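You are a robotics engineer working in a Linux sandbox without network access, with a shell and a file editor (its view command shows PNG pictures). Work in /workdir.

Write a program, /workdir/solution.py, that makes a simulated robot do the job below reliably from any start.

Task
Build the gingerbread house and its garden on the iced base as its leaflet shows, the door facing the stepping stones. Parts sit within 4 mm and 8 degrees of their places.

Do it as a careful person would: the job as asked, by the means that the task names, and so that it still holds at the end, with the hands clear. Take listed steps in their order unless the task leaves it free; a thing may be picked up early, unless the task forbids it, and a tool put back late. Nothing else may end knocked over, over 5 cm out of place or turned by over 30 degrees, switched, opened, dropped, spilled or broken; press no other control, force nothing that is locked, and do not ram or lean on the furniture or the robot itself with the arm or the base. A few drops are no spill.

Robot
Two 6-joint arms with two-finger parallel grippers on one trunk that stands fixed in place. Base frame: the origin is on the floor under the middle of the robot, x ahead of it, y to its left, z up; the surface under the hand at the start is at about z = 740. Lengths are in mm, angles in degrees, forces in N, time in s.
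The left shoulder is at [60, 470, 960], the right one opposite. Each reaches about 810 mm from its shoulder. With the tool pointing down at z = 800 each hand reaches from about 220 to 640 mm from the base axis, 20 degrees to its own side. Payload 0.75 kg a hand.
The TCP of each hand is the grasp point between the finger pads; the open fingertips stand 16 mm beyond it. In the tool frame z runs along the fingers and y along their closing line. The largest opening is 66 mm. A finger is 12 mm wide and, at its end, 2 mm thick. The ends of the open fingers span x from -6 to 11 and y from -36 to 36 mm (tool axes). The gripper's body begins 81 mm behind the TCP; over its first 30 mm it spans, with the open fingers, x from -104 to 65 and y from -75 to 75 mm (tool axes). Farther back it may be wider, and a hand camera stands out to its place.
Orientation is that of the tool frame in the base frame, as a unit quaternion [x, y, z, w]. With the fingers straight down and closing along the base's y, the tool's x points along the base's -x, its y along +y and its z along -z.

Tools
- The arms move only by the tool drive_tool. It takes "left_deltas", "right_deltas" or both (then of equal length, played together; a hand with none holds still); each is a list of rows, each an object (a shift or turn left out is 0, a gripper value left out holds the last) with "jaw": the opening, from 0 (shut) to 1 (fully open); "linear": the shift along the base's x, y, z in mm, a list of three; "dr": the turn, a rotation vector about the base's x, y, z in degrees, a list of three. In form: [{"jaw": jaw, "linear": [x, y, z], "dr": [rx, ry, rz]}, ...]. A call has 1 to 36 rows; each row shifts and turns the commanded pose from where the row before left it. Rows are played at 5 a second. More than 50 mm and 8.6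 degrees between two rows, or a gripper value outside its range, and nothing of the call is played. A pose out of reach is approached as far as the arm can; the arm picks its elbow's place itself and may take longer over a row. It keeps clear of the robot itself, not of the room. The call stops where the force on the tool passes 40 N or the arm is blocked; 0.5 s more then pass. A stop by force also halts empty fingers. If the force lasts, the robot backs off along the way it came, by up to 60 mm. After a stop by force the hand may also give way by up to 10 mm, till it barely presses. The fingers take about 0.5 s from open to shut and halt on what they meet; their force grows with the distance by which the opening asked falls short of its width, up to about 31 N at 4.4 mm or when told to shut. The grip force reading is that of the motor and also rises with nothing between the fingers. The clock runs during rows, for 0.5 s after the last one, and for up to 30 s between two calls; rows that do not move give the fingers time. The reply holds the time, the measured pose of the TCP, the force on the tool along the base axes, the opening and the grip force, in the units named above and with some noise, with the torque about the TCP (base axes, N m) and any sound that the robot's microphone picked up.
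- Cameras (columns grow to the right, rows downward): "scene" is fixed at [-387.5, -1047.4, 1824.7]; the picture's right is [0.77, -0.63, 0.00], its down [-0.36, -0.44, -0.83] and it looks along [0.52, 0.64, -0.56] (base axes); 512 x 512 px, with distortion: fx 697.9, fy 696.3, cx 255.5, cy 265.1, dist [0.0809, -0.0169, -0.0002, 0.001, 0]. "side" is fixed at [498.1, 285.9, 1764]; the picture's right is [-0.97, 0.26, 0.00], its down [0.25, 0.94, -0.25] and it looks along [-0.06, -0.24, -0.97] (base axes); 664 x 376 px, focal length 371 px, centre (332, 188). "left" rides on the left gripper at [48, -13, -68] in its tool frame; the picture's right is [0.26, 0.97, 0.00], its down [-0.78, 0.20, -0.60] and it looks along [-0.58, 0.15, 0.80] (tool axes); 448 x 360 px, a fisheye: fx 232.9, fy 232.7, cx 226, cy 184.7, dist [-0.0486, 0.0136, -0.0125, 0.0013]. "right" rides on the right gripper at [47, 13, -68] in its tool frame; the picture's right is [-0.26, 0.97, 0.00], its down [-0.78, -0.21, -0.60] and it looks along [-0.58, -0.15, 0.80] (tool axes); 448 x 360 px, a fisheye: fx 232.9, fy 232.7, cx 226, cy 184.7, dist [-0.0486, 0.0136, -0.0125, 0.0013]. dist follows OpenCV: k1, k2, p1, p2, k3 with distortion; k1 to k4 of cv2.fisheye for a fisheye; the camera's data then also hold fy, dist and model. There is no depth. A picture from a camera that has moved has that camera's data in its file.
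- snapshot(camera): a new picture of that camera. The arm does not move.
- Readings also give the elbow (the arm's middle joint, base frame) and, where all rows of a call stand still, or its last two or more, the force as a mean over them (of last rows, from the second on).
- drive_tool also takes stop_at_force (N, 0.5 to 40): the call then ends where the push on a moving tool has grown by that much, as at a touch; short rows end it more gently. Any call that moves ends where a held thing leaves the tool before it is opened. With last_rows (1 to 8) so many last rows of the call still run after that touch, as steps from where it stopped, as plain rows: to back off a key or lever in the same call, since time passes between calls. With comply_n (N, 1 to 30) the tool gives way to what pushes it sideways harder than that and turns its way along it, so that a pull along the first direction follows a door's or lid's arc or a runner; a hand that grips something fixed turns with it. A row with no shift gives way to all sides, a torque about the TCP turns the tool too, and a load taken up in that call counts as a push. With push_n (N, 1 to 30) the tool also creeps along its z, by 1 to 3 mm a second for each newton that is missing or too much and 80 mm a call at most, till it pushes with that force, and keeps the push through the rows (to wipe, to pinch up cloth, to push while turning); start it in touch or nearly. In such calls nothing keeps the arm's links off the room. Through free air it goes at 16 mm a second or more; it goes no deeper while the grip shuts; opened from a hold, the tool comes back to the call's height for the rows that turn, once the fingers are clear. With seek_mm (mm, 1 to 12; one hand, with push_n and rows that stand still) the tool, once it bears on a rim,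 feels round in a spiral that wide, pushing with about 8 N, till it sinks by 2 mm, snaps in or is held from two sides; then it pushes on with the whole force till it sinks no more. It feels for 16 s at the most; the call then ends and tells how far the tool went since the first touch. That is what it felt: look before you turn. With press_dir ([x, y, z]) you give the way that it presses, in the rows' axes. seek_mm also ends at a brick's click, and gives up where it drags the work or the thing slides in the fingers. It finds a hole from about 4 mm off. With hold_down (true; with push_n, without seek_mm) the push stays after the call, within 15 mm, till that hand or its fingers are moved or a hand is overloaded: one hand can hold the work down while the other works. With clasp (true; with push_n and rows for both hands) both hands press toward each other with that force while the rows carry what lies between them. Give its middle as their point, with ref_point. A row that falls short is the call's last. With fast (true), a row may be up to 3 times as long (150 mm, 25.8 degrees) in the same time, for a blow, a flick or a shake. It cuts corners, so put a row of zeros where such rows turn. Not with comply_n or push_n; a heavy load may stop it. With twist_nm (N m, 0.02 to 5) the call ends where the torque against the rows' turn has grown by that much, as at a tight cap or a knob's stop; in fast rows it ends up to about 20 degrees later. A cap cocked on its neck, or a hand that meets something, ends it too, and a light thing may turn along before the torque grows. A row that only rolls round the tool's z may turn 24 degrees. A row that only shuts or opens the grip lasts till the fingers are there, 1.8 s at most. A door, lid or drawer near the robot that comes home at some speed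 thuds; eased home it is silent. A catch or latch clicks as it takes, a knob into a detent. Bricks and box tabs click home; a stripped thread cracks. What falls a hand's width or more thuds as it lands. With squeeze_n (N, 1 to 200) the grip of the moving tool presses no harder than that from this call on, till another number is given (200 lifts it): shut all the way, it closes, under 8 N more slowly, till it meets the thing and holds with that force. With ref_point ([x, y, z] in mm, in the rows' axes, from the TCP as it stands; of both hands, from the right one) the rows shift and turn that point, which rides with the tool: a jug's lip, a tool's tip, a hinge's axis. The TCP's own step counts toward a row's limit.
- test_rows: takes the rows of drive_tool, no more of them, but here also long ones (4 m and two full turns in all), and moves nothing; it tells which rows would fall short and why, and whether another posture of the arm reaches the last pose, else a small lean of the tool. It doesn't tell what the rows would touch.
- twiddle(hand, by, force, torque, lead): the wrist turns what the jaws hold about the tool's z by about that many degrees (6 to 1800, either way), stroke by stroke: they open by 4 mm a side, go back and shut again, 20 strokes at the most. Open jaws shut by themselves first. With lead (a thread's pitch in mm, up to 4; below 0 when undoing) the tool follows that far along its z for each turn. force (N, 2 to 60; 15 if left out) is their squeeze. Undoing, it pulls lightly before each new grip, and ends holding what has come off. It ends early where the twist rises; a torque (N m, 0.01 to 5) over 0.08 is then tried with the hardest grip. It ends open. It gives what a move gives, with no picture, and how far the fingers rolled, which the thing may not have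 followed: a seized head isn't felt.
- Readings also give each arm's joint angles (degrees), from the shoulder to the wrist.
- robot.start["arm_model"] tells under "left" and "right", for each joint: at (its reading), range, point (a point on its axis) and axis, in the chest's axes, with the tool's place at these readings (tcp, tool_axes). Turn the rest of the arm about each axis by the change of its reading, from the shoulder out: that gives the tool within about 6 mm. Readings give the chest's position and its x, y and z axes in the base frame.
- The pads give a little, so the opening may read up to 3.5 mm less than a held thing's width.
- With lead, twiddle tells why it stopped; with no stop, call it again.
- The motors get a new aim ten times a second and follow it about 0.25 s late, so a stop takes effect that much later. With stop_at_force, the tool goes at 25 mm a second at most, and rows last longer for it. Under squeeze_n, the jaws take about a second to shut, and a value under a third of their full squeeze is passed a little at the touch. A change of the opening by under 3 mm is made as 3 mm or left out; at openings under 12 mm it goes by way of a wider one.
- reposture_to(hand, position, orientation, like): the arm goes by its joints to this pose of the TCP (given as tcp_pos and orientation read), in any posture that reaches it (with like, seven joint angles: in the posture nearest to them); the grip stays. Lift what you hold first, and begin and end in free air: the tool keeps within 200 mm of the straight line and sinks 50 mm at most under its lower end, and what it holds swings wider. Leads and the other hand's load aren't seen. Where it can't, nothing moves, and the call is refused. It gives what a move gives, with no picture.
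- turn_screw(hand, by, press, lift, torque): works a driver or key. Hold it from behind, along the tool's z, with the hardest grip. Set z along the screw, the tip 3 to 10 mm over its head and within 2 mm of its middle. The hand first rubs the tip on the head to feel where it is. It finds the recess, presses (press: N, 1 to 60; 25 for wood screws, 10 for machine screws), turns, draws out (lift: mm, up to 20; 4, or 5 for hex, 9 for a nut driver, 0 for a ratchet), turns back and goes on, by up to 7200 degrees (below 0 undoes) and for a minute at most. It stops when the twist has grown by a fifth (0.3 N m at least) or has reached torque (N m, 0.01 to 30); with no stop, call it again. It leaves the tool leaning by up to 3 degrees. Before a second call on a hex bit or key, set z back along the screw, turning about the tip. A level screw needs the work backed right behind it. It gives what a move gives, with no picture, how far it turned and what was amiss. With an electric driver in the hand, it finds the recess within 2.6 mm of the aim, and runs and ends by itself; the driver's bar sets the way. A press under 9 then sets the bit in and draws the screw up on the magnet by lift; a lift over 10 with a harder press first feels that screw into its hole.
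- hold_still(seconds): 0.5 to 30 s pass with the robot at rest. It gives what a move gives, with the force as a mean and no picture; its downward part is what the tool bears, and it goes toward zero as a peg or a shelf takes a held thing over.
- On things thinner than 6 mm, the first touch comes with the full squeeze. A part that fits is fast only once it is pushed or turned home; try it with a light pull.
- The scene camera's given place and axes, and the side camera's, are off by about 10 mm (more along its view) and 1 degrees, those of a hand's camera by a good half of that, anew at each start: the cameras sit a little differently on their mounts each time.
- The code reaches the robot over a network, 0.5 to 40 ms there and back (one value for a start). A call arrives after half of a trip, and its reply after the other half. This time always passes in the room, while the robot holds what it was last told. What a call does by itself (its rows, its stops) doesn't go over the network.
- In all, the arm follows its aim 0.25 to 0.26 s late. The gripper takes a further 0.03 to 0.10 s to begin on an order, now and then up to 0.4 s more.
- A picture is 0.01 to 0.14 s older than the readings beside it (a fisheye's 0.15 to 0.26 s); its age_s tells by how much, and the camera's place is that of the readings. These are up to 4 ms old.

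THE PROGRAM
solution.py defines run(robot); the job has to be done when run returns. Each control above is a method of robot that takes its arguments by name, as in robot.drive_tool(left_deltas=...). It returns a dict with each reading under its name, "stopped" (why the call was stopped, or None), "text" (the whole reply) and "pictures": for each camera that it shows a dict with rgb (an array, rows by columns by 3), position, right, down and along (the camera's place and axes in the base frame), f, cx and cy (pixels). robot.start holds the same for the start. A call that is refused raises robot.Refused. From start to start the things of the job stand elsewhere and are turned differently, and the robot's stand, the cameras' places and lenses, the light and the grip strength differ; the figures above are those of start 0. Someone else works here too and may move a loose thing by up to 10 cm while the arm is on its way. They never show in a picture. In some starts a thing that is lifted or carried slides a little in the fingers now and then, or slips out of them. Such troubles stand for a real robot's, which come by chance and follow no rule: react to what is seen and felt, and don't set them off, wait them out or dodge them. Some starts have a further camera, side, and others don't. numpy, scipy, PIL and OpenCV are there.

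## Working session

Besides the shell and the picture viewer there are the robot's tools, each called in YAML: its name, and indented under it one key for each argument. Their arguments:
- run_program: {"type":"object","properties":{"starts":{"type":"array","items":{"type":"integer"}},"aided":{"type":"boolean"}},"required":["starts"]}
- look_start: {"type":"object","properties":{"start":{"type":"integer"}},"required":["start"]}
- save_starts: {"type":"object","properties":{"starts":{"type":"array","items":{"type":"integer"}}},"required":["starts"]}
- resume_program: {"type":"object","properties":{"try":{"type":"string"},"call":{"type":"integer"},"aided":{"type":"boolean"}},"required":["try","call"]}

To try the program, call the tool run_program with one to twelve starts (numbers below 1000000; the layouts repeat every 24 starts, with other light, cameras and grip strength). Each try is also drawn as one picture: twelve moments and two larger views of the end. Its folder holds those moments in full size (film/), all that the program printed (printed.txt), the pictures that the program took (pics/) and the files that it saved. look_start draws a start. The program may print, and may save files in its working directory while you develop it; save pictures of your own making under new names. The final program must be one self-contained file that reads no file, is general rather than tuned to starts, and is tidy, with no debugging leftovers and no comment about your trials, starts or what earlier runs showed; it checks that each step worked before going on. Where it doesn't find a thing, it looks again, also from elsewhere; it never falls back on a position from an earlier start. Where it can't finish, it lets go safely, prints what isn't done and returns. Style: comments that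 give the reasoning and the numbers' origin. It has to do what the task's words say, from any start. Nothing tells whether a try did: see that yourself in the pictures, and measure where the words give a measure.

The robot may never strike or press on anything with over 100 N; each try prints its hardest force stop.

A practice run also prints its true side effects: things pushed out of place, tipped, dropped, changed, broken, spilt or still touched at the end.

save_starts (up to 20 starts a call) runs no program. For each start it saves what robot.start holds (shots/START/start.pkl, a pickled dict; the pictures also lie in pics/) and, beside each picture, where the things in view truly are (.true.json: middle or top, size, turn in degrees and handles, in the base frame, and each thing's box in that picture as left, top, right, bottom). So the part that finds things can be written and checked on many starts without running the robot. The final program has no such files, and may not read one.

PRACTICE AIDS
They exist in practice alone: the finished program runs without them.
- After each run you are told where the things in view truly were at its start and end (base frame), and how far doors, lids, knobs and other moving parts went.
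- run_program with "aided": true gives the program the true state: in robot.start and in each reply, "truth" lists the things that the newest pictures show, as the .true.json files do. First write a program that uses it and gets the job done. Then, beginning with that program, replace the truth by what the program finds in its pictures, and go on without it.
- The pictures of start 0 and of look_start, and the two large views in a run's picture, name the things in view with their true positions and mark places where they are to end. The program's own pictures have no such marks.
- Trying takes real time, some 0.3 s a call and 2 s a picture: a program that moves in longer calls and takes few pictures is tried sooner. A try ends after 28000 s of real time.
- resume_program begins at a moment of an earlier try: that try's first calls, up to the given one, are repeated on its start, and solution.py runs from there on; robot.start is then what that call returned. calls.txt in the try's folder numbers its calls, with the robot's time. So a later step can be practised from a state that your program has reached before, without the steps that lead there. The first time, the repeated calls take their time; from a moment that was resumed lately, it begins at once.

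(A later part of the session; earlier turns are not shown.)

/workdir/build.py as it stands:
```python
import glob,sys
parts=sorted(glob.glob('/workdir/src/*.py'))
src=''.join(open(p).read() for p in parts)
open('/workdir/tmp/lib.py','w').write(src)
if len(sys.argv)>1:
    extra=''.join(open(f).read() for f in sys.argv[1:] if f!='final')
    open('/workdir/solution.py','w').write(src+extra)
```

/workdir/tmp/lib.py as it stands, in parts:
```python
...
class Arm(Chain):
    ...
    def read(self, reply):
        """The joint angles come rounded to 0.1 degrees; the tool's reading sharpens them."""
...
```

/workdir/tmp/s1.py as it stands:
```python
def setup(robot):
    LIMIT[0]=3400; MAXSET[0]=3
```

```bash
cd /workdir; cat src/l_handle.py
```

```text
# ---------------------------------------------------------------------------------------------
# Handling
# ---------------------------------------------------------------------------------------------

class Handler(Planner):
    """Single actions. Each checks its outcome and raises Trouble if that is not as meant."""

    def opening(self, tool, width, things):
        """The widest handy opening that keeps the fingers off the neighbours."""
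        gaps = np.minimum(width + np.array([26, 20, 15, 11, 7]), OPEN)
        room = self.clearance(carried(tool, hand_balls(gaps)), things)
        return gaps[np.argmax(room >= min(room[-1] - 0.5, 5))]

    def close_on(self, arm, thing, grasp, width):
        """Go in along the fingers, in steps too short to harm what they may land on, and shut them."""
        tool, gap, giver = thing.pose @ grasp, arm.gap, self.other(arm)
        shared = giver.load is thing
        for back, pace, within in ((BACK - 6, 10, 2.5), (25, 8, 4), (14, 8, 1.8), (0, 5, 1.4)):
            goal = tool @ shift(z=-back)
            arm.glide(goal, pace)
            arm.settle(goal, within)
            blocked = (inverse(goal) @ arm.pose)[2, 3] < -4.5
            if blocked:
                break
        if shared and not blocked:
            giver.grip(0, min(SQUEEZE[thing.kind], EASED))
        if blocked or not arm.shut_on(thing.kind, width):
            arm.grip(gap)
            if shared:
                giver.grip(0, SQUEEZE[thing.kind])
            arm.glide(tool @ shift(z=-BACK))
            thing.lost = not shared
            raise Trouble(f'the {thing.kind} was missed')
        arm.load, arm.hold, arm.grasp, arm.width = thing, inverse(grasp), grasp, width
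        thing.seat, arm.faults = None, 0

    def let_go(self, arm, gap=None):
        """Take the tension out of the arm, open, and back off along the fingers."""
        gap = gap or self.opening(arm.pose, arm.width, self.standing())
        arm.follow(arm.q[None], free=False)
        arm.load = None
        arm.grip(gap)
        arm.glide(arm.pose @ shift(z=-BACK - 8), 7)

    def lift(self, arm):
        """Raise a load by 24 mm: straight up, or if it lay, on a slant that shuns what is built."""
        ways = 24 * np.vstack([Z, Z + 0.6 * turn(2, span(0, 330, 30))[:, :3, 0]])
        steps = np.multiply.outer([0.4, 1], np.c_[ways, np.zeros(len(ways))])
        balls = arm.balls()[:-len(FOREARM_BALLS)] + steps[:, :, None]
        room = np.minimum(gap_to(balls, self.built()).min(0), 10)
        best = 0 if arm.load.pose[2, 2] > 0.7 else np.argmax(room > room.max() - 1.5)
        arm.glide(moved(arm.pose, ways[best]), 6)

    def pick(self, thing, arm, grasp, width, trust):
        """Take a part up, unless a last look speaks against its pose and that is not trusted."""
        tool = thing.pose @ grasp
        self.travel(arm, tool @ shift(z=-BACK), self.opening(tool, width, self.standing(thing)))
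        leaning = upright(thing.kind, thing.pose)
        fit = self.refit(thing.kind, thing.pose, [self.snap(arm)], [thing], [1 if leaning else 0.5])
        if fit.share > 0.4 and misfit(thing, fit.pose)[0] < (14 if leaning else 5):
            thing.pose = fit.pose
        elif fit.count > 15 and not trust:
            return False
        self.close_on(arm, thing, grasp, width)
        self.lift(arm)
        self.gauge(arm, [self.snap(arm)])
        return True

    def gauge(self, arm, views):
        """Measure how the load sits in the hand; returns whether it was made out."""
        pose = (self.find_lollipop if arm.load.kind == 'lollipop' else self.find_load)(arm, views)
        if pose is not None:
            arm.hold, arm.load.pose = inverse(arm.pose) @ pose, pose
        return pose is not None

    def find_load(self, arm, views):
        """A load can slide and turn between the pads."""
        kind, pads, fits = arm.load.kind, shift(TIP_X, 0, 8), []
        slip = difference(pads, arm.hold @ arm.grasp @ pads)
        spread = np.array([2, 1, 2, 3, 4, 3])
        if kind in ('candy stick', 'stem') or kind in PLATES and arm.width < 8:
            # Its faces lie flush with the pads, whatever earlier pictures have made of it.
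            slip, spread = slip * [1, 0, 1, 0, 1, 0], np.array([2, 0.8, 2, 0.9, 3, 0.9])
        guess = arm.pose @ pads @ nudge(slip) @ inverse(arm.grasp @ pads)

        def fit(guess, loose):
            fit = Fit(kind, guess, views, spread * [loose, 1, loose, 1, loose, 1], self.standing(),
                      arm.pose @ pads)
            between = apply(arm.pose @ pads, np.outer((-6, 0, 6), Z))
            fit.match *= fit.thing.distance(between).min() < 4   # else the fingers would be empty
            return fit

        for loose in (1, 2, 4, 8):
            fits.append(fit(guess, loose))
            if fits[-1].match > (0.65 if loose < 4 else 0.4):
                break
        best = max(fits, key=lambda fit: fit.match - 0.04 * fits.index(fit))
        if best.match < 0.55 and len(views) > 1:   # it may be too far off for a fit to get there
            x, z, angle = grid(span(-18, 18, 2), span(-18, 18, 2), span(-32, 32, 4))
            guesses = arm.pose @ pads @ shift(x, 0, z) @ turn(1, angle) @ inverse(arm.grasp @ pads)
            scores = agreements(kind, guesses, best.sights, 2)
            for _ in range(4):
                top = scores.argmax()
                scores[np.hypot(x - x[top], z - z[top]) + np.abs(angle - angle[top]) / 3 < 7] = 0
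                best = max(best, fit(guesses[top], 1), key=lambda fit: fit.match)
        return best.pose if best.match > 0.4 else None

    def find_lollipop(self, arm, views):
        """Its ball rolls any way between the pads. The first view, the hand's own, places the ball;
        it takes a second one to tell how far the stick leans toward that camera.
        """
        if unseen('lollipop', arm.hold):
            return None
        ball = Fit('lollipop', arm.load.pose, views[:1], [1.5, 1, 1.5, 0.01, 0.01, 0.01],
                   self.standing(), moved(arm.pose, (arm.load.pose - arm.pose)[:3, 3]),
                   {'glaze': EDGES['lollipop']['orange']})
        pose, scores = find_stick(views, ball.pose)
        return pose if ball.match > 0.4 and scores.sum() > 0.13 * len(views) else None

    def hand_over(self, giver, seat_costs):
        taker, thing = self.other(giver), giver.load
        grasp, width = self.plan_pass(giver, seat_costs)
        self.travel(giver, self.plan_meeting(giver, grasp, width))
        views, bound = [self.snap(giver)], taker.solve(thing.pose @ grasp)

        def wish(ways, q):
            return across(giver.pose, 0)(ways, q) + np.abs(q - bound).max(1) / 45

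        with contextlib.suppress(Trouble):
            views.append(self.look(thing.centre, [taker], (170, 220, 280, 350), wish, [thing], False))
        self.gauge(giver, views)
        grasp, width = self.plan_pass(giver, seat_costs, taker_only=True)
        self.travel(taker, thing.pose @ grasp @ shift(z=-BACK - 15), width + 16, shoo=False)
        self.close_on(taker, thing, grasp, width)
        self.let_go(giver, giver.width + 16)
        taker.check_load()

    def put_down(self, arm, pose):
        """Set the load down on the table or in the rack. If the fingers get there first, it falls
        the last bit.
        """
        def tool(height):
            tool = pose @ inverse(arm.hold)
            lowest = np.min(carried(tool, hand_balls(arm.gap)) @ [0, 0, 1, -1])
            return raised(tool, height + max(TABLE - lowest, 0))

        thing = arm.load
        self.travel(arm, tool(25))
        views = [self.snap(arm)]
        self.gauge(arm, views)
        if apart(arm.pose, tool(25)) > 70:
            raise Trouble(f'the {thing.kind} has shifted in the hand')
        if upright(thing.kind, pose):   # feel for the slot, farther to its sides each time
            rack = self.fit('rack', self.rack.pose, views, [self.rack], 0.5).pose
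            for pose in rack @ inverse(self.rack.pose) @ pose @ shift(y=[0, 1, -1, 2, -2, 3, -3]):
                arm.glide(tool(15), 4)
                arm.settle(tool(15), 1.2)
                arm.glide(tool(6), 3, free=False)
                if (arm.pose - tool(6))[2, 3] < 2.6:
                    break
            else:
                raise Trouble(f'the {thing.kind} does not go into the rack')
        arm.glide(tool(5), 6)
        arm.glide(tool(-1.5), 3, free=False)
        self.let_go(arm)
        thing.pose = pose

    def put_away(self, arm):
        """A step toward a free hand. A plate held by its faces cannot be laid flat: it is racked."""
        kind = arm.load.kind
        if kind not in PLATES or arm.width > 8:
            return self.put_down(arm, self.plan_put_down(arm))
        places = self.rack_places(kind)
        cost, pose = min((self.plan_seating(arm, place) for place in places),
                         key=lambda offer: offer[0] + self.whim())
        if np.isfinite(cost):
            return self.put_down(arm, pose)
        return self.hand_over(arm, {each: np.min([self.offers(each, kind, place).min(1)
                                                  for place in places], axis=0) for each in self.arms})

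    def sight_base(self, views):
        """Follow the base if it has moved; then take each view's own error out by it."""
        loads = [arm.load for arm in self.arms if arm.load]
        fit = self.fit('base', self.base.pose, views, [self.base])
        if fit.match < 0.4 and fit.count > 30 + 40 * self.setbacks:   # a glimpse may mislead
            raise Trouble('the base is no longer where it was')
        if fit.match > 0.4 and fit.count > 30:
            self.place_base(flat(*fit.pose[:2, 3], yaw_of(fit.pose), self.base.pose[2, 3]))
        for view in views:
            fit = Fit('base', self.base.pose, [view], [0.7, 0.7, 0.7, 0.15, 0.15, 0.15],
                      self.standing(self.base) + loads)
            view.pose = self.base.pose @ inverse(fit.pose) @ view.pose

    def watch(self, arm, watchers, seat=None):
        """Bring the base's pose and the load's up to date; returns whether the load was made out.

        After a catch at a seat, also see that what the load is to rest on still stands.
        """
        views = [self.snap(each) for each in watchers]
        self.sight_base(views)
        for thing in self.bearers(arm.load.kind, seat) if seat is not None else ():
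            fit = self.refit(thing.kind, thing.pose, views, [thing], [1])
            if fit.count > 60 and fit.match > 0.5 and misfit(thing, fit.pose)[1] > 9:
                raise Trouble(f'the {thing.kind} has been knocked')
        return self.gauge(arm, views)

    def lower(self, arm, seat, watchers, catches):
        """One try at bringing the load down into its seat. Where it catches, it bears only with
        what 4 mm of the soft arm give, some 3 N, and the pictures show that it has stayed behind.
        """
        # The pictures may mislead by some tenths of a millimetre: the aim spirals outward.
        load, stray = arm.load, np.sqrt(catches) * turn(2, 137.5 * catches)[:3, 0]
        stray *= 0.55 if load.kind == 'lollipop' else 0.35
        stages = [inverse(self.base.pose) @ np.array(poses)
                  for poses in self.plan_entry(arm, moved(self.base.pose @ seat, stray))]
        feet = load.middle + np.outer([1, -1], FOOT.get(load.kind, 0) * X)
        feet -= load.size[2] * Z * bool(GATES[load.kind])

        def tool(place, height=0):
            return raised(self.base.pose @ place, height) @ inverse(arm.hold)

        # A move down through free air tells the friction for the last bit, which goes the same way.
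        arm.glide(tool(stages[0][0], 16), 5)
        arm.glide(tool(stages[0][0], 7), 4)
        arm.settle(tool(stages[0][0], 7), 1.3)
        for places in stages:
            if np.isinf(crowding(tool(seat)[None], arm.width, self.standing(), self.clearance, -2.5)):
                return False   # the load has turned in the hand, which would now brush something
            for place in places:
                arm.glide(tool(place), 5 if ENTRY[load.kind] > 20 else 3, free=False)
            vital = load.kind in PLATES or load.kind == 'lollipop' and places is stages[0]
            if not self.watch(arm, watchers) and vital:
                return False
            heights, aims = (apply(each, feet)[:, 2] for each in (load.pose, self.base.pose @ place))
            behind = (heights - aims)[aims < aims.min() + 1].max()
            if not -8 < behind < (4.5 if places is stages[-1] else 2.4):
                return False
            if load.kind == 'lollipop' and misfit(load, self.base.pose @ seat)[1] > 10:
                return False   # its end has landed beside the hole, and the ball has rolled
        aside = norm((load.centre - apply(self.base.pose @ seat, load.middle))[:2])
        return (aside < (min(1.6 + 0.4 * catches, 3) if load.kind == 'roof' else 3)   # it has no guide
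                and misfit(load, self.base.pose @ seat)[1] < (10 if load.kind in ('cap', 'lollipop') else 6))

    def seat(self, arm, seat):
        """Build the load in at its seat on the base, and return pictures of it.

        If the load turns out to sit wrong in the hand for that, it is kept and there are none.
        """
        thing, helper, entry = arm.load, self.other(arm), ENTRY[arm.load.kind]
        hover = entry + 13
        arm.faults += 1

        def suits(most=180.0):
            nonlocal seat
            cost, pose = self.plan_seating(arm, self.base.pose @ seat)
            seat = inverse(self.base.pose) @ pose
            return (np.isfinite(cost + unseen(thing.kind, arm.hold))
                    and norm(difference(thing.pose, pose)[3:]) <= most)

        def tool(height):
            return raised(self.base.pose @ seat @ inverse(arm.hold), height)

        # First from above all that is built, in case the base was moved meanwhile.
        suits()
        top = max(each.centre[2] + 50 for each in [self.base, *self.riders(self.base)])
        self.travel(arm, arm.lifted(tool(0), max(top - (self.base.pose @ seat)[2, 3], entry + 25)))
        seen = self.watch(arm, [arm])
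        if not suits() or thing.kind == 'lollipop' and not seen:
            return []
        self.travel(arm, tool(hover))
        tilted = self.base.pose @ seat @ turn(1, entry_tilt(thing.kind) * np.array([-1, 0, 1]))
        arm.claim = arm.solve(np.array([*tilted @ inverse(arm.hold), tool(0) @ shift(z=-BACK)]))
        target = apply(self.base.pose @ seat, PART_BALLS[thing.kind][:, :3]) + entry * Z
        wish = across(tool(0))
        if thing.kind == 'roof':
            wish = from_side(tool(0)[:3] @ arm.hold[:, 2], 0.1)
        elif thing.kind == 'lollipop':   # from low down, and crosswise to the hand's own camera
            wish = across(turn(2, heading((tool(0) @ arm.mount)[:3, 3] - target[0])), 0.45, 0.2)
        watchers = [arm]
        try:
            with contextlib.suppress(Trouble):
                watchers.append(self.post(target, [helper], wish=wish, but=[thing], shoo=False))
            for catches in range(12):
                seen = self.watch(arm, watchers, seat if catches else None)
                if not suits(25) or thing.kind == 'lollipop' and not seen:
                    return []
                if self.lower(arm, seat, watchers, catches):
                    self.let_go(arm)
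                    thing.seat, thing.pose = seat, self.base.pose @ seat
                    return [self.snap(each) for each in watchers]
                arm.glide(raised(arm.pose, hover - (arm.pose - tool(0))[2, 3]), 5, free=False)
                arm.anchor()
            arm.faults += 1
            raise Trouble(f'the {thing.kind} does not go in')
        finally:
            arm.claim = None

    def bearers(self, kind, seat):
        """The built-in parts on which a part at this seat rests."""
        return [thing for thing in self.built()
                if kind in BEARS.get(thing.kind, ()) and norm((thing.seat - seat)[:2, 3]) < 62]

    def drag(self, holder, step):
        """Wedge the shut fingertips into a free slot and draw the holder along with them."""
        arm, tool = self.plan_drag(holder, step)
        self.travel(arm, tool @ shift(z=-BACK), 0)
        fit = self.fit(holder.kind, holder.pose, [self.snap(arm)], [holder], 0.5)
        if fit.match < 0.3:
            raise Trouble(f'the {holder.kind} is no longer where it was')
        tool = fit.pose @ inverse(holder.pose) @ tool
        arm.glide(raised(tool, 9))
        arm.settle(raised(tool, 9), 1.2)
        arm.glide(raised(tool, -9), 4, free=False)   # the tips wedge some 5 mm deep, under about 5 N
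        start, lead = arm.pose, np.zeros(3)
        shares = [*np.linspace(0, 1, int(norm(step) / 20) + 2)[1:], 1, 1]
        try:
            for share in shares if start[2, 3] < tool[2, 3] - 1 else ():
                goal = moved(tool, share * step)
                arm.play([arm.order_for(arm.solve(raised(moved(goal, lead), -12)))], lag=90)
                # The soft arm trails by some 25 mm; the order leads it by as much.
                lead = np.clip(lead + 0.5 * (goal - arm.pose)[:3, 3] * [1, 1, 0], -40, 40)
        except Trouble:   # it has jammed; the rest of the way is planned anew
            self.idle += 3
        self.shift_holder(holder, moved(holder.pose, (arm.pose - start)[:3, 3] * [1, 1, 0]))
        arm.anchor()
        arm.glide(raised(arm.pose, 30), 6)

    def shift_holder(self, holder, pose):
        for thing in self.riders(holder):
            thing.pose = pose @ inverse(holder.pose) @ thing.pose
        holder.pose = pose
```

```bash
cd /workdir; cat tmp/fake2.py; cat src/f_arm.py
```

```text
# kinematic stand-in with perfect perception: checks that planning and paths work
import pickle,sys,numpy as np,os,time,traceback
from world import *
import lib as S
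class R:
    class Refused(Exception): pass
    def __init__(s,k):
        s.start=pickle.load(open(f'/workdir/shots/{k}/start.pkl','rb')); s.r=dict(s.start); s.T={n:S.Arm(s,n).pose for n in('left','right')}; s.rows=0
    def out(s,n):
        T=s.T[n]; s.r.update({n+'_tcp_pos':T[:3,3],n+'_orientation':S.Rotation.from_matrix(T[:3,:3]).as_quat(),n+'_joint angles':np.insert(S.Chain(n).solve(T),2,0),'stopped':None}); return dict(s.r)
    def reposture_to(s,hand,**k): return s.out(hand)
    def drive_tool(s,**k):
        for n in s.T:
            if n+'_deltas' in k:
                for row in k[n+'_deltas']:
                    s.T[n]=S.moved(s.T[n],np.r_[row['linear'],row['dr']]); s.rows+=1
                    if 'jaw' in row: s.r[n+"_finger_gap"]=row["jaw"]*66 if row["jaw"]*66>4 else s.width; s.r[n+"_grip_force"]=10
                s.rows+=2.5
                return s.out(n)
    def snapshot(s,camera): return {'pictures':s.start['pictures']}
class F:
    def __init__(s,kind,guess,views,*a,**k): s.pose=guess; s.match=s.share=1; s.count=100; s.thing=Thing(kind,guess); s.views=views; s.step=np.zeros(6)
S.Fit=F; S.find_stick=lambda views,pose:(pose,np.ones(len(views))); S.Arm.order_for=lambda s,q,lead=0: s.forward(q); S.Builder.calibrate=lambda s,n:None; S.Builder.lower=lambda s,arm,seat,*a:(arm.glide(s.base.pose@seat@inverse(arm.hold)),True)[1]
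import world as W; W.R0=R
def wrapm(name,g):
    f=getattr(S.Builder,name); setattr(S.Builder,name,lambda s,*a,**k:(g(s,*a),f(s,*a,**k))[1])
wrapm('close_on',lambda s,arm,t,g,w:setattr(s.robot,'width',w-1))
wrapm('pick',lambda s,t,arm,*a:print(t.kind[:4]+':'+arm.name[0].upper(),end='',flush=True))
wrapm('hand_over',lambda s,*a:print('~',end='')); wrapm('put_down',lambda s,*a:print('_',end=' ')); wrapm('drag',lambda s,h,st:(setattr(s.robot,'width',0),print(h.kind,st[:2],end=' ')))
wrapm('seat',lambda s,arm,seat:print('>%s%.0f'%(arm.name[0].upper(),s.plan_seating(arm,s.base.pose@seat)[0]),end=' '))
if __name__=='__main__':
  for k in map(int,sys.argv[1:]):
    t0=time.time(); b=world(k,S.Builder); b.rack_place=Thing('rack',b.rack.pose); print(k,end=' ')
    try:
        for arm in sorted(b.arms,key=lambda a:-abs(a.pose[1,3])): b.travel(arm,arm.home,shoo=False)
        b.arrange()
        for n in range(70):
            b.idle+=1; m=len(b.todo())
            if b.step(): break
            if len(b.todo())<m: b.idle=0
        else: print('ENDLESS',b.todo()[0][0])
    except Trouble as e: print('TROUBLE',e,[(f.name,f.lineno) for f in traceback.extract_tb(e.__traceback__)][1:],end=' ')
    print('| %.0f s sim, %.0f cpu'%(b.robot.rows*.2,time.time()-t0))


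# ---------------------------------------------------------------------------------------------
# One arm
# ---------------------------------------------------------------------------------------------

# Plates need a firm hold, or they turn between the pads. Sweets crack under the full squeeze, and
# soft ones keep a dent from 7 N on, which a light squeeze passes a little at the touch.
SQUEEZE = {**dict.fromkeys(PLATES, 25.0),
           'roof': 7.0, 'candy stick': 7.0, 'lollipop': 6.0, 'stem': 4.0, 'cap': 4.0}
# The squeezes of two hands add up, and from about 55 N they crush a plate. A taker's first touch
# may come with the full squeeze whatever limit is set, so the giver eases off to this before.
EASED = 6.0


class Arm(Chain):
    """Drives the true tool pose: the joint readings plus `zero`, which calibration finds."""
    # Measured against the readings: a joint sticks till its order leads it by so many degrees.
    STICK = np.array([0.15, 0.9, 0.35, 0.15, 0.19, 0.14])

    def __init__(self, robot, name):
        super().__init__(name)
        self.robot, self.name = robot, name
        self.zero, self.trim, self.stick = np.zeros(6), np.zeros(6), self.STICK
        self.load, self.hold = None, None   # the thing in the hand, and its pose in the tool frame
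        self.grasp, self.width = None, 0.0   # the tool's pose on it as meant, and its width there
        self.faults = 0   # how often the load has failed to go in with this hold
        self.claim = None   # postures that the other arm has to keep out of
        self.read(robot.start)
        picture = robot.start['pictures'][name]
        camera = shift(*picture['position'])
        camera[:3, :3] = Rotation.from_matrix(
            np.transpose([picture[axis] for axis in ('right', 'down', 'along')])).as_matrix()
        self.mount = self.given_mount = inverse(self.pose) @ camera
        self.home = shift(300, -300 * self.sign, 1000) @ aim(35 * self.sign)
        self.order = self.pose   # the pose that the robot is commanded to

    def read(self, reply):
        """The joint angles come rounded to 0.1 degrees; the tool's reading sharpens them."""
        q = np.delete(reply[f'{self.name}_joint angles'], 2)
        tool = shift(*reply[f'{self.name}_tcp_pos'])
        tool[:3, :3] = Rotation.from_quat(reply[f'{self.name}_orientation']).as_matrix()
        self.reading = q + np.linalg.lstsq(
            np.vstack([np.eye(6), self.jacobian(q)]),
            np.r_[np.zeros(6), difference(self.forward(q), tool)], rcond=None)[0]
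        self.gap, self.force = reply[f'{self.name}_finger_gap'], reply[f'{self.name}_grip_force']
        if self.load:
            self.load.pose = self.pose @ self.hold

    @property
    def q(self):
        return self.reading + self.zero

    @property
    def pose(self):
        return self.forward(self.q)

    def balls(self, q=None, gap=None, loaded=True):
        """The hand, the forearm and the load as balls in the room, for one or many postures."""
        frames = self.links(self.q if q is None else q)
        hand = hand_balls(self.gap if gap is None else gap)
        if self.load and loaded:
            hand = np.vstack([hand, carried(self.hold, PART_BALLS[self.load.kind])])
        return np.concatenate([carried(frames[-1], hand), carried(frames[2], FOREARM_BALLS)], -2)

    def reserved(self):
        """The balls where the arm is, and where it has said that it is about to go."""
        postures = self.q if self.claim is None else np.vstack([self.q, self.claim])
        return self.balls(postures).reshape(-1, 4)

    def holds(self, width):
        """Whether the fingers stand on something that wide. The pads give by some millimetres."""
        return 0.6 * width - 2 < self.gap < width + 2.5

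    def check_load(self):
        if self.load and not self.holds(self.width):
            self.load.lost, self.load = True, None
            raise Trouble(f'the {self.name} hand has lost its load')

    def anchor(self):
        """Command the arm, in absolute terms, to where it stands.

        Rows are relative, and the robot drops without a word what it cannot do of them: near a
        limit, near itself, after a stop. All later rows would then be off by as much.
        """
        q = np.clip(self.solve(self.pose), JOINT_LOW, JOINT_HIGH)
        order = self.order_for(q)
        with contextlib.suppress(self.robot.Refused):   # the other hand may be too near
            self.read(self.robot.reposture_to(
                hand=self.name, position=order[:3, 3].tolist(),
                orientation=Rotation.from_matrix(order[:3, :3]).as_quat().tolist(),
                like=np.insert(q - self.zero, 2, 0).tolist()))
            self.order = order

    def play(self, orders, gap=None, lag=35.0, **options):
        """Send poses (as the robot reads them) as rows. The tool may trail them by `lag`."""
        rows, poses = [], [self.order]
        for order in orders:
            step = difference(poses[-1], order)
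            count = int(max(norm(step[:3]) / 49, norm(step[3:]) / 8.5)) + 1
            row = {'linear': (step[:3] / count).tolist(), 'dr': (step[3:] / count).tolist()}
            rows += [row if gap is None else {**row, 'jaw': min(gap / OPEN, 1.0)}] * count
            poses += [moved(order, -step * k / count) for k in reversed(range(count))]
        for first in range(0, len(rows), 36):
            reply = self.robot.drive_tool(**{f'{self.name}_deltas': rows[first:first + 36]},
                                          **options)
            self.read(reply)
            self.order = poses[min(first + 36, len(rows))]
            behind = apart(self.order, self.forward(self.reading)) > lag
            if reply['stopped'] or behind:
                self.order = self.forward(self.reading)
                self.anchor()
            self.check_load()
            if reply['stopped'] or behind:
                raise Trouble(f'the {self.name} arm did not get there: {reply["stopped"] or "it lags"}')

    def order_for(self, q, lead=0.0):
        """The order that holds the joints at q, where shoulder and elbow sag under the arm."""
        frames = self.links(q)
        levers = [norm(frames[-1][..., :2, 3] + 3 * frames[4][..., :2, 3]
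                       - 4 * frames[k][..., :2, 3]) / 4 for k in (1, 2)]
        sag = np.multiply.outer(levers[0], [0, -0.002, 0, 0, 0, 0])
        sag += np.multiply.outer(levers[1], [0, 0, -0.0014, 0, 0, 0])
        return self.forward(q - self.zero + sag + self.trim + lead)

    def follow(self, path, gap=None, free=True):
        """Go through joint postures, one a row, leading each joint by its friction.

        In free air, what a joint misses by tells its sag and its friction at this place.
        """
        ways = np.transpose([courses(steps) for steps in np.diff([self.q, *path], axis=0).T])
        orders = list(self.order_for(path, self.stick * ways))
        # The last row takes the lead off again, or the joints would creep on.
        self.play(orders + [orders[-1], self.order_for(path[-1])], gap)
        if free and apart(self.forward(path[-1]), self.pose) < 9:   # else something held it back
            miss = 0.25 * np.clip(path[-1] - self.q, -0.6, 0.6)
            self.trim += miss
            self.stick = np.clip(self.stick + miss * ways[-1], 0.5 * self.STICK, 2 * self.STICK)

    def straight(self, pose, pace):
        """Postures along the straight line to a pose, `pace` mm a row and slower at its end."""
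        step = difference(self.pose, pose)
        rows = max(norm(step[:3]) / pace, norm(step[3:]) / min(pace, 7.0))
        return self.solve(np.array([moved(self.pose, step * share) for share in eased(rows)]))

    def glide(self, pose, pace=10.0, free=True):
        self.follow(self.straight(pose, pace), free=free)

    def settle(self, pose, within):
        """Try again, a few times at most. Each try scatters by 0.7 mm sideways and 1 mm in height."""
        for _ in range(3):
            if norm(difference(self.pose, pose) * [1, 1, 0.6, 1, 1, 1]) > within:
                self.follow(self.solve(pose)[None])

    def grip(self, gap, squeeze=18.0):
        self.play([self.order], gap, squeeze_n=squeeze)

    def shut_on(self, kind, width):
        """Returns whether the fingers have met the part."""
        gap = self.gap
        with contextlib.suppress(Trouble):   # a part that rattles between the pads stops the call
            self.grip(0, SQUEEZE[kind])
        return self.gap < gap - 2 and self.holds(width)


def courses(steps):
    """For each of a joint's steps: the way it is going, or 0 where it hardly goes anywhere."""
    runs = np.r_[0, np.cumsum(np.diff(np.sign(steps)) != 0)]
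    return np.clip(np.bincount(runs, steps)[runs] / 0.05, -1, 1)


def eased(rows):
    """Shares of a way that takes `rows` rows at full speed, with a soft start and a softer end."""
    speeds = np.r_[0.4, 0.75, np.ones(int(max(np.ceil(rows - 2.4), 0))), 0.7, 0.4, 0.15]
    speeds = speeds if rows > 1.2 else np.array([0.5, 0.5, 0.2])
    return np.cumsum(speeds) / speeds.sum()
```

```bash
cd /workdir; python3 - <<'E'
p='tmp/fake2.py'; s=open(p).read()
s=s.replace("else s.width;","else s.width[n];").replace("s.rows=0\n","s.rows=0; s.width={}\n")
s=s.replace("setattr(s.robot,'width',w-1)","s.robot.width.__setitem__(arm.name,w-1)").replace("setattr(s.robot,'width',0)","s.robot.width.update(left=0,right=0)")
open(p,'w').write(s)
E
cd tmp; export OMP_NUM_THREADS=1 OPENBLAS_NUM_THREADS=1; (timeout 500 python3 fake2.py 20 7 2 > f1.txt 2>&1 &  timeout 500 python3 fake2.py 0 1 3 > f2.txt 2>&1; wait); cat f1.txt f2.txt
```

```text
20 base [-180.   40.] wall:L>L1 wall:L>L1 wind:L>L0 door:L>L1 roof:R>R2 roof:R>R1 cand:R>R1 foot:L>L3 foot:L>L3 poin:L~>R5 poin:L~>R2 stem:R>R2 loll:R>R1 loll:R>R1 cap:R>R1 fenc:L>L4 fenc:L~>R2 fenc:L~>R1 | 979 s sim, 47 cpu
7 rack [-100.    0.] base [-180.   20.] wall:L>L1 wall:L>L1 wind:L>L0 door:L>L2 roof:R>R2 roof:R>R1 cand:R>R2 foot:L>L1 foot:L>L7 poin:L~~>L2 poin:L~>R6 stem:R>R3 loll:R>R1 loll:R>R2 cap:R>R2 fenc:L~>R3 fenc:L~>R4 fenc:L~>R2 rack [100.   0.] | 1108 s sim, 60 cpu
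2 stem:L_ base [-140.  -20.] wall:L>L2 wall:L>L1 wind:L>L0 door:L>L1 roof:R>R2 roof:R>R0 cand:R>R1 foot:L>L0 foot:L>L0 poin:L~~>L1 poin:L~~>L2 stem:L>L2 loll:R>R2 loll:R>R4 cap:R>R7 fenc:L~>R2 fenc:L>L2 fenc:L>L1 | 1067 s sim, 44 cpu
0 base [-160.    0.] wall:L>L1 wall:L>L1 wind:L>L1 door:L>L0 roof:R>R1 roof:R_ roof:R>R2 cand:R>R2 foot:L>L1 foot:L>L0 poin:L~>R2 poin:L~>R3 stem:R>R6 loll:L>L1 loll:R_ loll:L>L3 cap:R>R3 fenc:L>L2 fenc:L>L1 fenc:L>L1 | 1021 s sim, 76 cpu
1 loll:R_ stem:R_ base [-200.    0.] wall:L>L1 wall:L>L1 wind:L>L1 door:L>L0 roof:R>R1 roof:R_ roof:R>R3 cand:R>R2 foot:L>L1 foot:L>L0 poin:L~>R3 poin:L~>R5 stem:R>R7 loll:L>L2 loll:R_ loll:L>L2 cap:R>R3 fenc:L>L2 fenc:L>L1 fenc:L>L1 | 1084 s sim, 76 cpu
3 base [-100.  -60.] wall:L>L2 wall:L>L1 wind:L>L3 door:L>L1 roof:R>R1 roof:R>R1 cand:R>R2 foot:L>L1 foot:L>L0 poin:L~>R4 poin:L~>R2 stem:R>R5 loll:R_ loll:L>L2 loll:R_ loll:L>L2 cap:R>R2 fenc:L>L3 fenc:L>L1 fenc:L>L0 | 992 s sim, 83 cpu
```

```bash
cd /workdir; cat src/i_survey.py
```

```text
# ---------------------------------------------------------------------------------------------
# Finding things
# ---------------------------------------------------------------------------------------------

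def upright(kind, pose):
    """Whether this is a plate that stands in a slot."""
    return kind in PLATES and pose[2, 2] > 0.8 and pose[2, 3] > TABLE + RACK_FLOOR / 2


def misfit(thing, pose):
    """How far a part is from a pose: mm at its middle, and degrees. A round part may spin."""
    angle = norm(difference(thing.pose, pose)[3:])
    if SOLIDS[thing.kind][0].thick is None:
        angle = angle_between(thing.pose[:3, 2], pose[:3, 2])
    return norm(thing.centre - apply(pose, thing.middle)), angle


class Surveyor(Bench):
    """The bench, with the means to find out what stands where."""
    # Points to look at so that the pictures cover all of the table that the arms can reach.
    LOOKOUTS = [(500, -40), (290, -40), (660, -130), (660, -360), (470, -230), (480, -420),
                (280, -330), (280, 180), (430, 290), (610, 270)]

    def __init__(self, robot):
        super().__init__(robot)
        self.calibration = Calibration(self.arms)
        self.missing = []   # the parts whose place is not known
        self.overviews = 0

    def base_in(self, view):
        """The base's pose in one view, free in all six ways: the camera's own errors go in too."""
        others = self.standing(self.base) + [arm.load for arm in self.arms if arm.load]
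        if self.base:
            fit = Fit('base', self.base.pose, [view], [4, 4, 3, 1, 1, 1.5], others)
            if fit.match > 0.75 and fit.count > 60:
                return fit
        fits = [Fit('base', pose, [view], [8, 8, 12, 4, 4, 2])
                for pose in sweep('base', flat(0, 0, 0), [view])]
        fits = [fit for fit in fits if fit.match > 0.7 and fit.count > 90]
        return max(fits, key=lambda fit: fit.match * fit.count, default=None)

    def calibrate(self, rounds):
        """Look at the base from postures as unlike each other as may be."""
        for arm in self.arms:
            seen, lookouts = [], itertools.cycle([(520, -30), (480, 90), (520, -130), (360, 0)])

            def unlike(ways, q):
                apart = [norm((q - earlier) * [1.5, 1.5, 1, 1, 1, 0.5]) for earlier in seen]
                steep = angle_between(ways, Z)
                return np.maximum(steep - 35, 0) / 4 - (np.min(apart, 0) / 12 if seen else 0)

            fit = self.base
            for _ in range(rounds + 5):
                spot = np.r_[self.base.centre[:2] if fit else next(lookouts), TABLE + BASE_TOP + 1]
                view = self.look(spot, [arm], (215, 260, 340) if fit else (300, 380), unlike)
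                fit = self.base_in(view)
                if fit:
                    seen.append(arm.q)
                    self.place_base(self.calibration.add(arm, view, fit))
                    self.weigh_colours(arm, view, fit)
                if len(seen) == rounds:
                    break
            else:
                raise Trouble('the iced base was not found')

    def weigh_colours(self, arm, view, fit):
        """The icing is white: it tells the camera's colour cast."""
        x, y = grid(span(-120, 120, 12), span(-84, 84, 12))
        points = apply(fit.pose, np.c_[x, y, 0 * x + BASE_TOP])
        pixels = view.project(points[view.shows(points, self.standing(self.base))])
        rgb = sample(view.rgb, pixels[None])[0]
        rgb = rgb[(rgb.max(1) < 250) & (rgb[:, 2] > np.median(rgb[:, 2]) - 15)]
        if len(rgb) > 20:
            self.balance[arm] = (self.balance[arm] + np.median(rgb[:, 1:2] / rgb, axis=0)) / 2

    def place_base(self, pose):
        if not self.base:
            self.base = Thing('base', pose)
            self.things.append(self.base)
        for thing in self.things:
            if thing.seat is not None:
                thing.pose = pose @ thing.seat
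        self.base.pose = pose

    def fit(self, kind, guess, views, but=(), loose=1.0):
        """Fit a thing that rests on something: it slides and turns more than it tips or rises."""
        pivot, spread = shift(*Thing(kind, guess).centre), [3, 3, 1, 1.5, 1.5, 3]
        if upright(kind, guess):
            pivot, spread = guess, [3, 1, 0.7, 3, 1, 1.5]
        elif kind == 'lollipop':
            down = TABLE + BALL_RADIUS - guess[2, 3]   # a ball that is so low lies on the table
            guess = raised(guess, down * (down > -5))
            pivot, spread = shift(*guess[:3, 3]), [3, 3, 0.2 if down > -5 else 2, 6, 6, 6]
        elif kind not in RESTS:
            spread = [3, 3, 0.2, 0.03, 0.03, 2]
        others = [thing for thing in self.things if thing not in but]
        return Fit(kind, guess, views, loose * np.array(spread), others, pivot)

    def survey(self):
        """Find the kit's holders and all its parts."""
        self.things, self.missing = [self.base], [kind for kind, _ in PARTS]
        views = self.overview()
        guesses = flat(*grid(span(730, 930, 4), span(-150, 250, 4)), 0)   # it faces the robot
        self.things.append(self.best_fit(
            'leaflet', guesses[[agreements('leaflet', guesses, views, 3).argmax()]], views).thing)
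        self.find_rack(views)
        self.far_end, self.left_end = np.inf, self.rack.centre[1] + 125
        guesses = sweep('block', flat(0, 0, 0), views, self.things, 3, self.resting_on(False, 30))
        self.things.append(self.best_fit('block', guesses, views).thing)
        self.right_end = self.things[-1].centre[1] - 115   # the table ends soon after the block
        self.find_missing(views)
        self.floor = TABLE

    def overview(self):
        """Pictures of the whole table, each time from other places."""
        offset = 45 * bool(self.overviews) * turn(2, 137.5 * self.overviews)[:3, 0]
        views, self.overviews = [], self.overviews + 1
        for spot in self.LOOKOUTS:
            with contextlib.suppress(Trouble):
                views.append(self.look([*spot, TABLE + 20] + offset, distances=(260, 300, 340)))
        return views

    def best_fit(self, kind, guesses, views, but=(), least=0.25):
        fits = [self.fit(kind, guess, views, but) for guess in guesses]
        if not fits or max(fit.match for fit in fits) < least:
            raise Trouble(f'the {kind} was not found')
        return max((fit for fit in fits if fit.match >= least), key=lambda fit: fit.evidence)

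    def rack_views(self, pose):
        """Slanting views: from above, a plate is a mere line, and a bare slot passes for a fence."""
        pose = pose @ turn(2, 180 * (pose[0, 0] < 0))
        return [self.look(apply(pose, [x, 0, 50]), distances=(200, 240, 280),
                          wish=from_side(Z - lean * pose[:3, 0], 0.4))
                for x, lean in ((-110, 1.1), (-60, 0.6), (20, 0.6), (100, 0.6))]

    def find_rack(self, views):
        """Find the rack and its plates, adding to the views."""
        rough = self.best_fit('rack', sweep('rack', flat(0, 0, 0), views, self.things, 1), views,
                              least=0).pose
        views += self.rack_views(rough)
        # One slot looks like the next, so only the rack's ends tell where its middle is, and it
        # takes the plates to tell which parts of it are in sight.
        guesses, known = rough @ shift(span(-82, 82, 41)), len(self.things)
        self.rack = self.best_fit('rack', guesses, views[-4:]).thing
        self.things.append(self.rack)
        self.find_racked(views)
        slots = np.array([thing.pose[:3, 3] for thing in self.things[known + 1:]]).reshape(-1, 3)
        holding = (np.abs(apply(inverse(guesses), slots)[..., 0]) < 135).all(1)
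        self.rack.pose = self.best_fit('rack', guesses[holding], views[-4:], [self.rack]).pose
        self.find_racked(views)

    def find_missing(self, views):
        self.find_racked(views)
        for x, lean in ((100, -0.5), (-100, -0.8), (0, 0.5), (100, 0.5)):   # plates hide each other
            if set(self.missing) & set(PLATES):
                with contextlib.suppress(Trouble):
                    way = np.sign(self.rack.pose[0, 0]) * self.rack.pose[:3, 0]
                    spots = self.rack.centre + x * way + np.outer((-30, 0, 30), Y) + 55 * Z
                    views = views + [self.look(spots, wish=from_side(Z + lean * way, 0.3))]
                    self.find_racked(views[-1:])
        for kind in sorted(self.missing, key=lambda kind: kind == 'stem'):   # the faintest is last
            with contextlib.suppress(Trouble):
                self.things.append(Thing(kind, self.search(kind, views)))
                self.missing.remove(kind)

    def resting_on(self, holder, margin=4.0):
        """Tells where something can lie: on the bare table, or else on a holder's bare top."""
        things = self.standing()

        def allowed(ground):
            low, high = (ground * [1, 1, 0] + (TABLE + height) * Z for height in (3, 24))
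            if holder:
                taken = [t.distance(high, margin) < margin for t in things if t.kind in RESTS]
                return ~np.any(taken, axis=0) & np.any(
                    [t.distance(low, 0.1) <= 0 for t in things if t.kind in HOLDERS], axis=0)
            return np.all([t.distance(low, margin) >= margin for t in things]
                          + [ground[..., 1] < self.left_end], axis=0)
        return allowed

    def find_racked(self, views):
        """Look for the missing plates in the rack's slots, in the views that face each slot best."""
        fits = []
        for slot in RACK_SLOTS:
            line = apply(self.rack.pose, np.c_[[slot] * 9, span(-88, 88, 22), [45] * 9])

            def worth(view):
                ways = view.eye - line
                facing = np.minimum(np.abs(unit(ways) @ self.rack.pose[:3, 0]), 0.55)
                return view.shows(line, self.things) @ (facing / norm(ways) ** 2)

            best = sorted(views, key=worth)[-4:]
            for kind in sorted(set(self.missing) & set(PLATES)):
                room = 96 - SOLIDS[kind][0].size[0]
                places, leans = grid(span(-room, room, 2), (-9, 0, 9))
                poses = self.rack.pose @ flat(slot, places, 90, RACK_FLOOR) @ turn(0, leans)
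                scores = agreements(kind, poses, [view.for_kind(kind, self.things) for view in best], 2)
                while scores.max() > 2.4 * len(best):
                    peak = scores.argmax()
                    scores[np.abs(places - places[peak]) < (100 - room) * 0.6] = 0
                    fits.append(self.fit(kind, poses[peak], best))
        for fit in sorted(fits, key=lambda fit: -fit.evidence):
            if (fit.thing.kind in self.missing and self.plausible(fit.thing)
                    and fit.match > (0.35 if len(views) > 1 else 0.55) and fit.count > 10 + 12 * len(fit.views)):
                self.missing.remove(fit.thing.kind)
                self.things.append(fit.thing)

    def lying(self, kind, views):
        """Batches of poses at which a part may lie, the likeliest ways of lying first."""
        for holder in (True, False) if kind in ('cap', 'candy stick') else (False, True):
            level, allowed = TABLE + 19 * holder, self.resting_on(holder)
            for rest in RESTS[kind][::-1 if kind == 'stem' else 1]:
                yield sweep(kind, raised(rest, level), views, self.things, 4, allowed)
            if kind in PLATES:   # it may have landed on its foot
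                yield sweep(kind, shift(z=level), views, self.things, 4, allowed)
            if kind == 'lollipop':   # over an edge or leaning in the block's hole: go by its ball
                for height, lean in [(BALL_RADIUS, 75)] + [(30, 25)] * holder:
                    for ball in sweep(kind, shift(z=level + height), views, self.things, 1,
                                      allowed):
                        yield ball @ turn(2, span(0, 340, 20)) @ turn(0, lean)
        yield [self.base.pose @ seat for each, seat in PARTS if each == kind]
        yield sweep(kind, raised(RESTS[kind][0], TABLE + 19), views, self.things, 4)

    def search(self, kind, views):
        """The pose of a part of this kind that is not among the known things."""
        def nearest(spot):
            return [view for view in sorted(views, key=lambda view: norm(view.eye - spot))
                    if view.shows(spot[None])[0]][:3]

        batches = ([self.fit(kind, guess, nearest(Thing(kind, guess).centre)) for guess in batch]
                   for batch in self.lying(kind, views))
        for fits in batches:
            fits = [fit for fit in fits if fit.share > 0.3 and self.plausible(fit.thing)]
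            for fit in sorted(fits, key=lambda fit: -fit.share)[:2]:
                fit = self.confirm(fit)
                if fit:
                    return fit.pose
        raise Trouble(f'a {kind} was not found')

    def plausible(self, part):
        """Whether a part can be there: it rests on something, and passes through nothing."""
        core = apply(part.pose, PART_BALLS[part.kind][:, :3])
        skin = apply(part.pose, np.vstack(list(EDGES[part.kind].values()))[:, :3])
        rests = np.min([skin[:, 2] - TABLE] + [thing.distance(skin) for thing in self.things]) < 6
        return rests and all(thing.distance(part.centre[None])[0] > 0 if thing.kind in HOLDERS
                             else (thing.distance(core) < 2).mean() < 0.2 for thing in self.things)

    def refit(self, kind, guess, views, but=(), looseness=(1, 3, 6)):
        """Fit a part that may have shifted or tipped: ever more loosely till it matches well.

        A plate slides along its slot, and leans in it by up to 12 degrees, or by twice that if it
        was knocked; a lollipop rolls. A loose fit may slide along the line of sight, so it has to
        match clearly better.
        """
        best, steps = (-1, None), [shift()]
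        if upright(kind, guess):
            steps += [*turn(0, [-8, 8, -18, 18]), *shift([-10, 10, -20, 20])]
        elif kind == 'lollipop' and len(looseness) > 1:
            steps += [*inverse(guess) @ shift(*guess[:3, 3]) @ turn(2, span(0, 340, 20)) @ turn(0, 80)]
        for loose in looseness:
            for step in steps if loose == looseness[0] else steps[:1]:
                fit = self.fit(kind, guess @ step, views, but, loose)
                if loose > 1:
                    fit = self.fit(kind, fit.pose, views, but, 1.5)
                score = fit.match * (fit.count > 12) - 0.025 * (loose - 1)
                score -= min(norm(difference(shift(), step)) / 400, 0.06)
                best = max(best, (score, fit), key=lambda pair: pair[0])
                if score > 0.72:
                    break
            if best[0] > (0.45 if upright(kind, guess) else 0.7):
                break
        return best[1]

    def examine(self, thing, enough):
        """Fit a part in a close look. One picture hardly tells distance, so a part that is not
        quite as thought gets a second, from aside. A stem or a lollipop that stands is a mere
        disc from above.
        """
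        slant = 28 if thing.kind == 'stem' else 50 * (thing.kind == 'lollipop') * thing.pose[2, 2]

        def first(ways, _):
            return 0.1 * np.abs(angle_between(ways, Z) - slant)

        def aside(ways, q):
            apart = angle_between(ways, views[0].eye - thing.centre)
            return 0.15 * np.abs(apart - 45) + first(ways, q) / 3

        spots, views = apply(thing.pose, PART_BALLS[thing.kind][:, :3]), []
        for wish in (across(thing.pose, 1.0) if upright(thing.kind, thing.pose) else first, aside):
            views.append(self.look(spots, wish=wish, but=[thing]))
            fit = self.refit(thing.kind, thing.pose, views, [thing])
            if fit.match > enough and misfit(thing, fit.pose)[0] < 3.5:
                break
        return fit

    def confirm(self, fit):
        """Bear a fit out by close looks."""
        least = 0.64 if fit.thing.kind == 'stem' else 0.5   # pale wood may pass for a stem
        try:
            fit = self.examine(fit.thing, 0.8)
            if least - 0.12 < fit.match <= least and self.plausible(fit.thing):
                fit = self.examine(fit.thing, 0.8)
        except Trouble:
            return None
        sure = fit.match > least and fit.count > 20
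        if fit.thing.kind == 'cap':   # only the dark hole in its underside tells which way up it is
            view, ring = fit.views[0], apply(turn(2, span(0, 315, 45)), 8 * X)
            red = sample(view.rgb, view.project(fit.thing.centre + 7 * Z + [0 * ring, ring]))[..., 0]
            sure &= (red[0, 0] < 0.6 * np.median(red[1])) == (fit.pose[2, 2] < 0)
        return fit if sure and self.plausible(fit.thing) else None
```

```bash
cd /workdir; cat tmp/ed.py; python3 build.py tmp/dbg.py tmp/e16.py tmp/s1.py && rm -rf src_v8 && cp -r src src_v8 && python3 -c "
import ast;ast.parse(open('solution.py').read());print('ok')"; df -h /workdir | tail -1; du -sh runs
```

```text
def sub(p,a,b,n=1):
    p='/workdir/src/'+p; s=open(p).read(); assert a in s,(p,a); open(p,'w').write(s.replace(a,b) if n==0 else s.replace(a,b,n))
def between(p,a,b,new):
    "replace from the start of a up to the start of b (b=None: to the end)"
    p='/workdir/src/'+p; s=open(p).read(); i=s.index(a); j=len(s) if b is None else s.index(b,i+1); open(p,'w').write(s[:i]+new+s[j:])
ok
/dev/vda        252G  5.1G   77G   7% /
3.2G	runs
```

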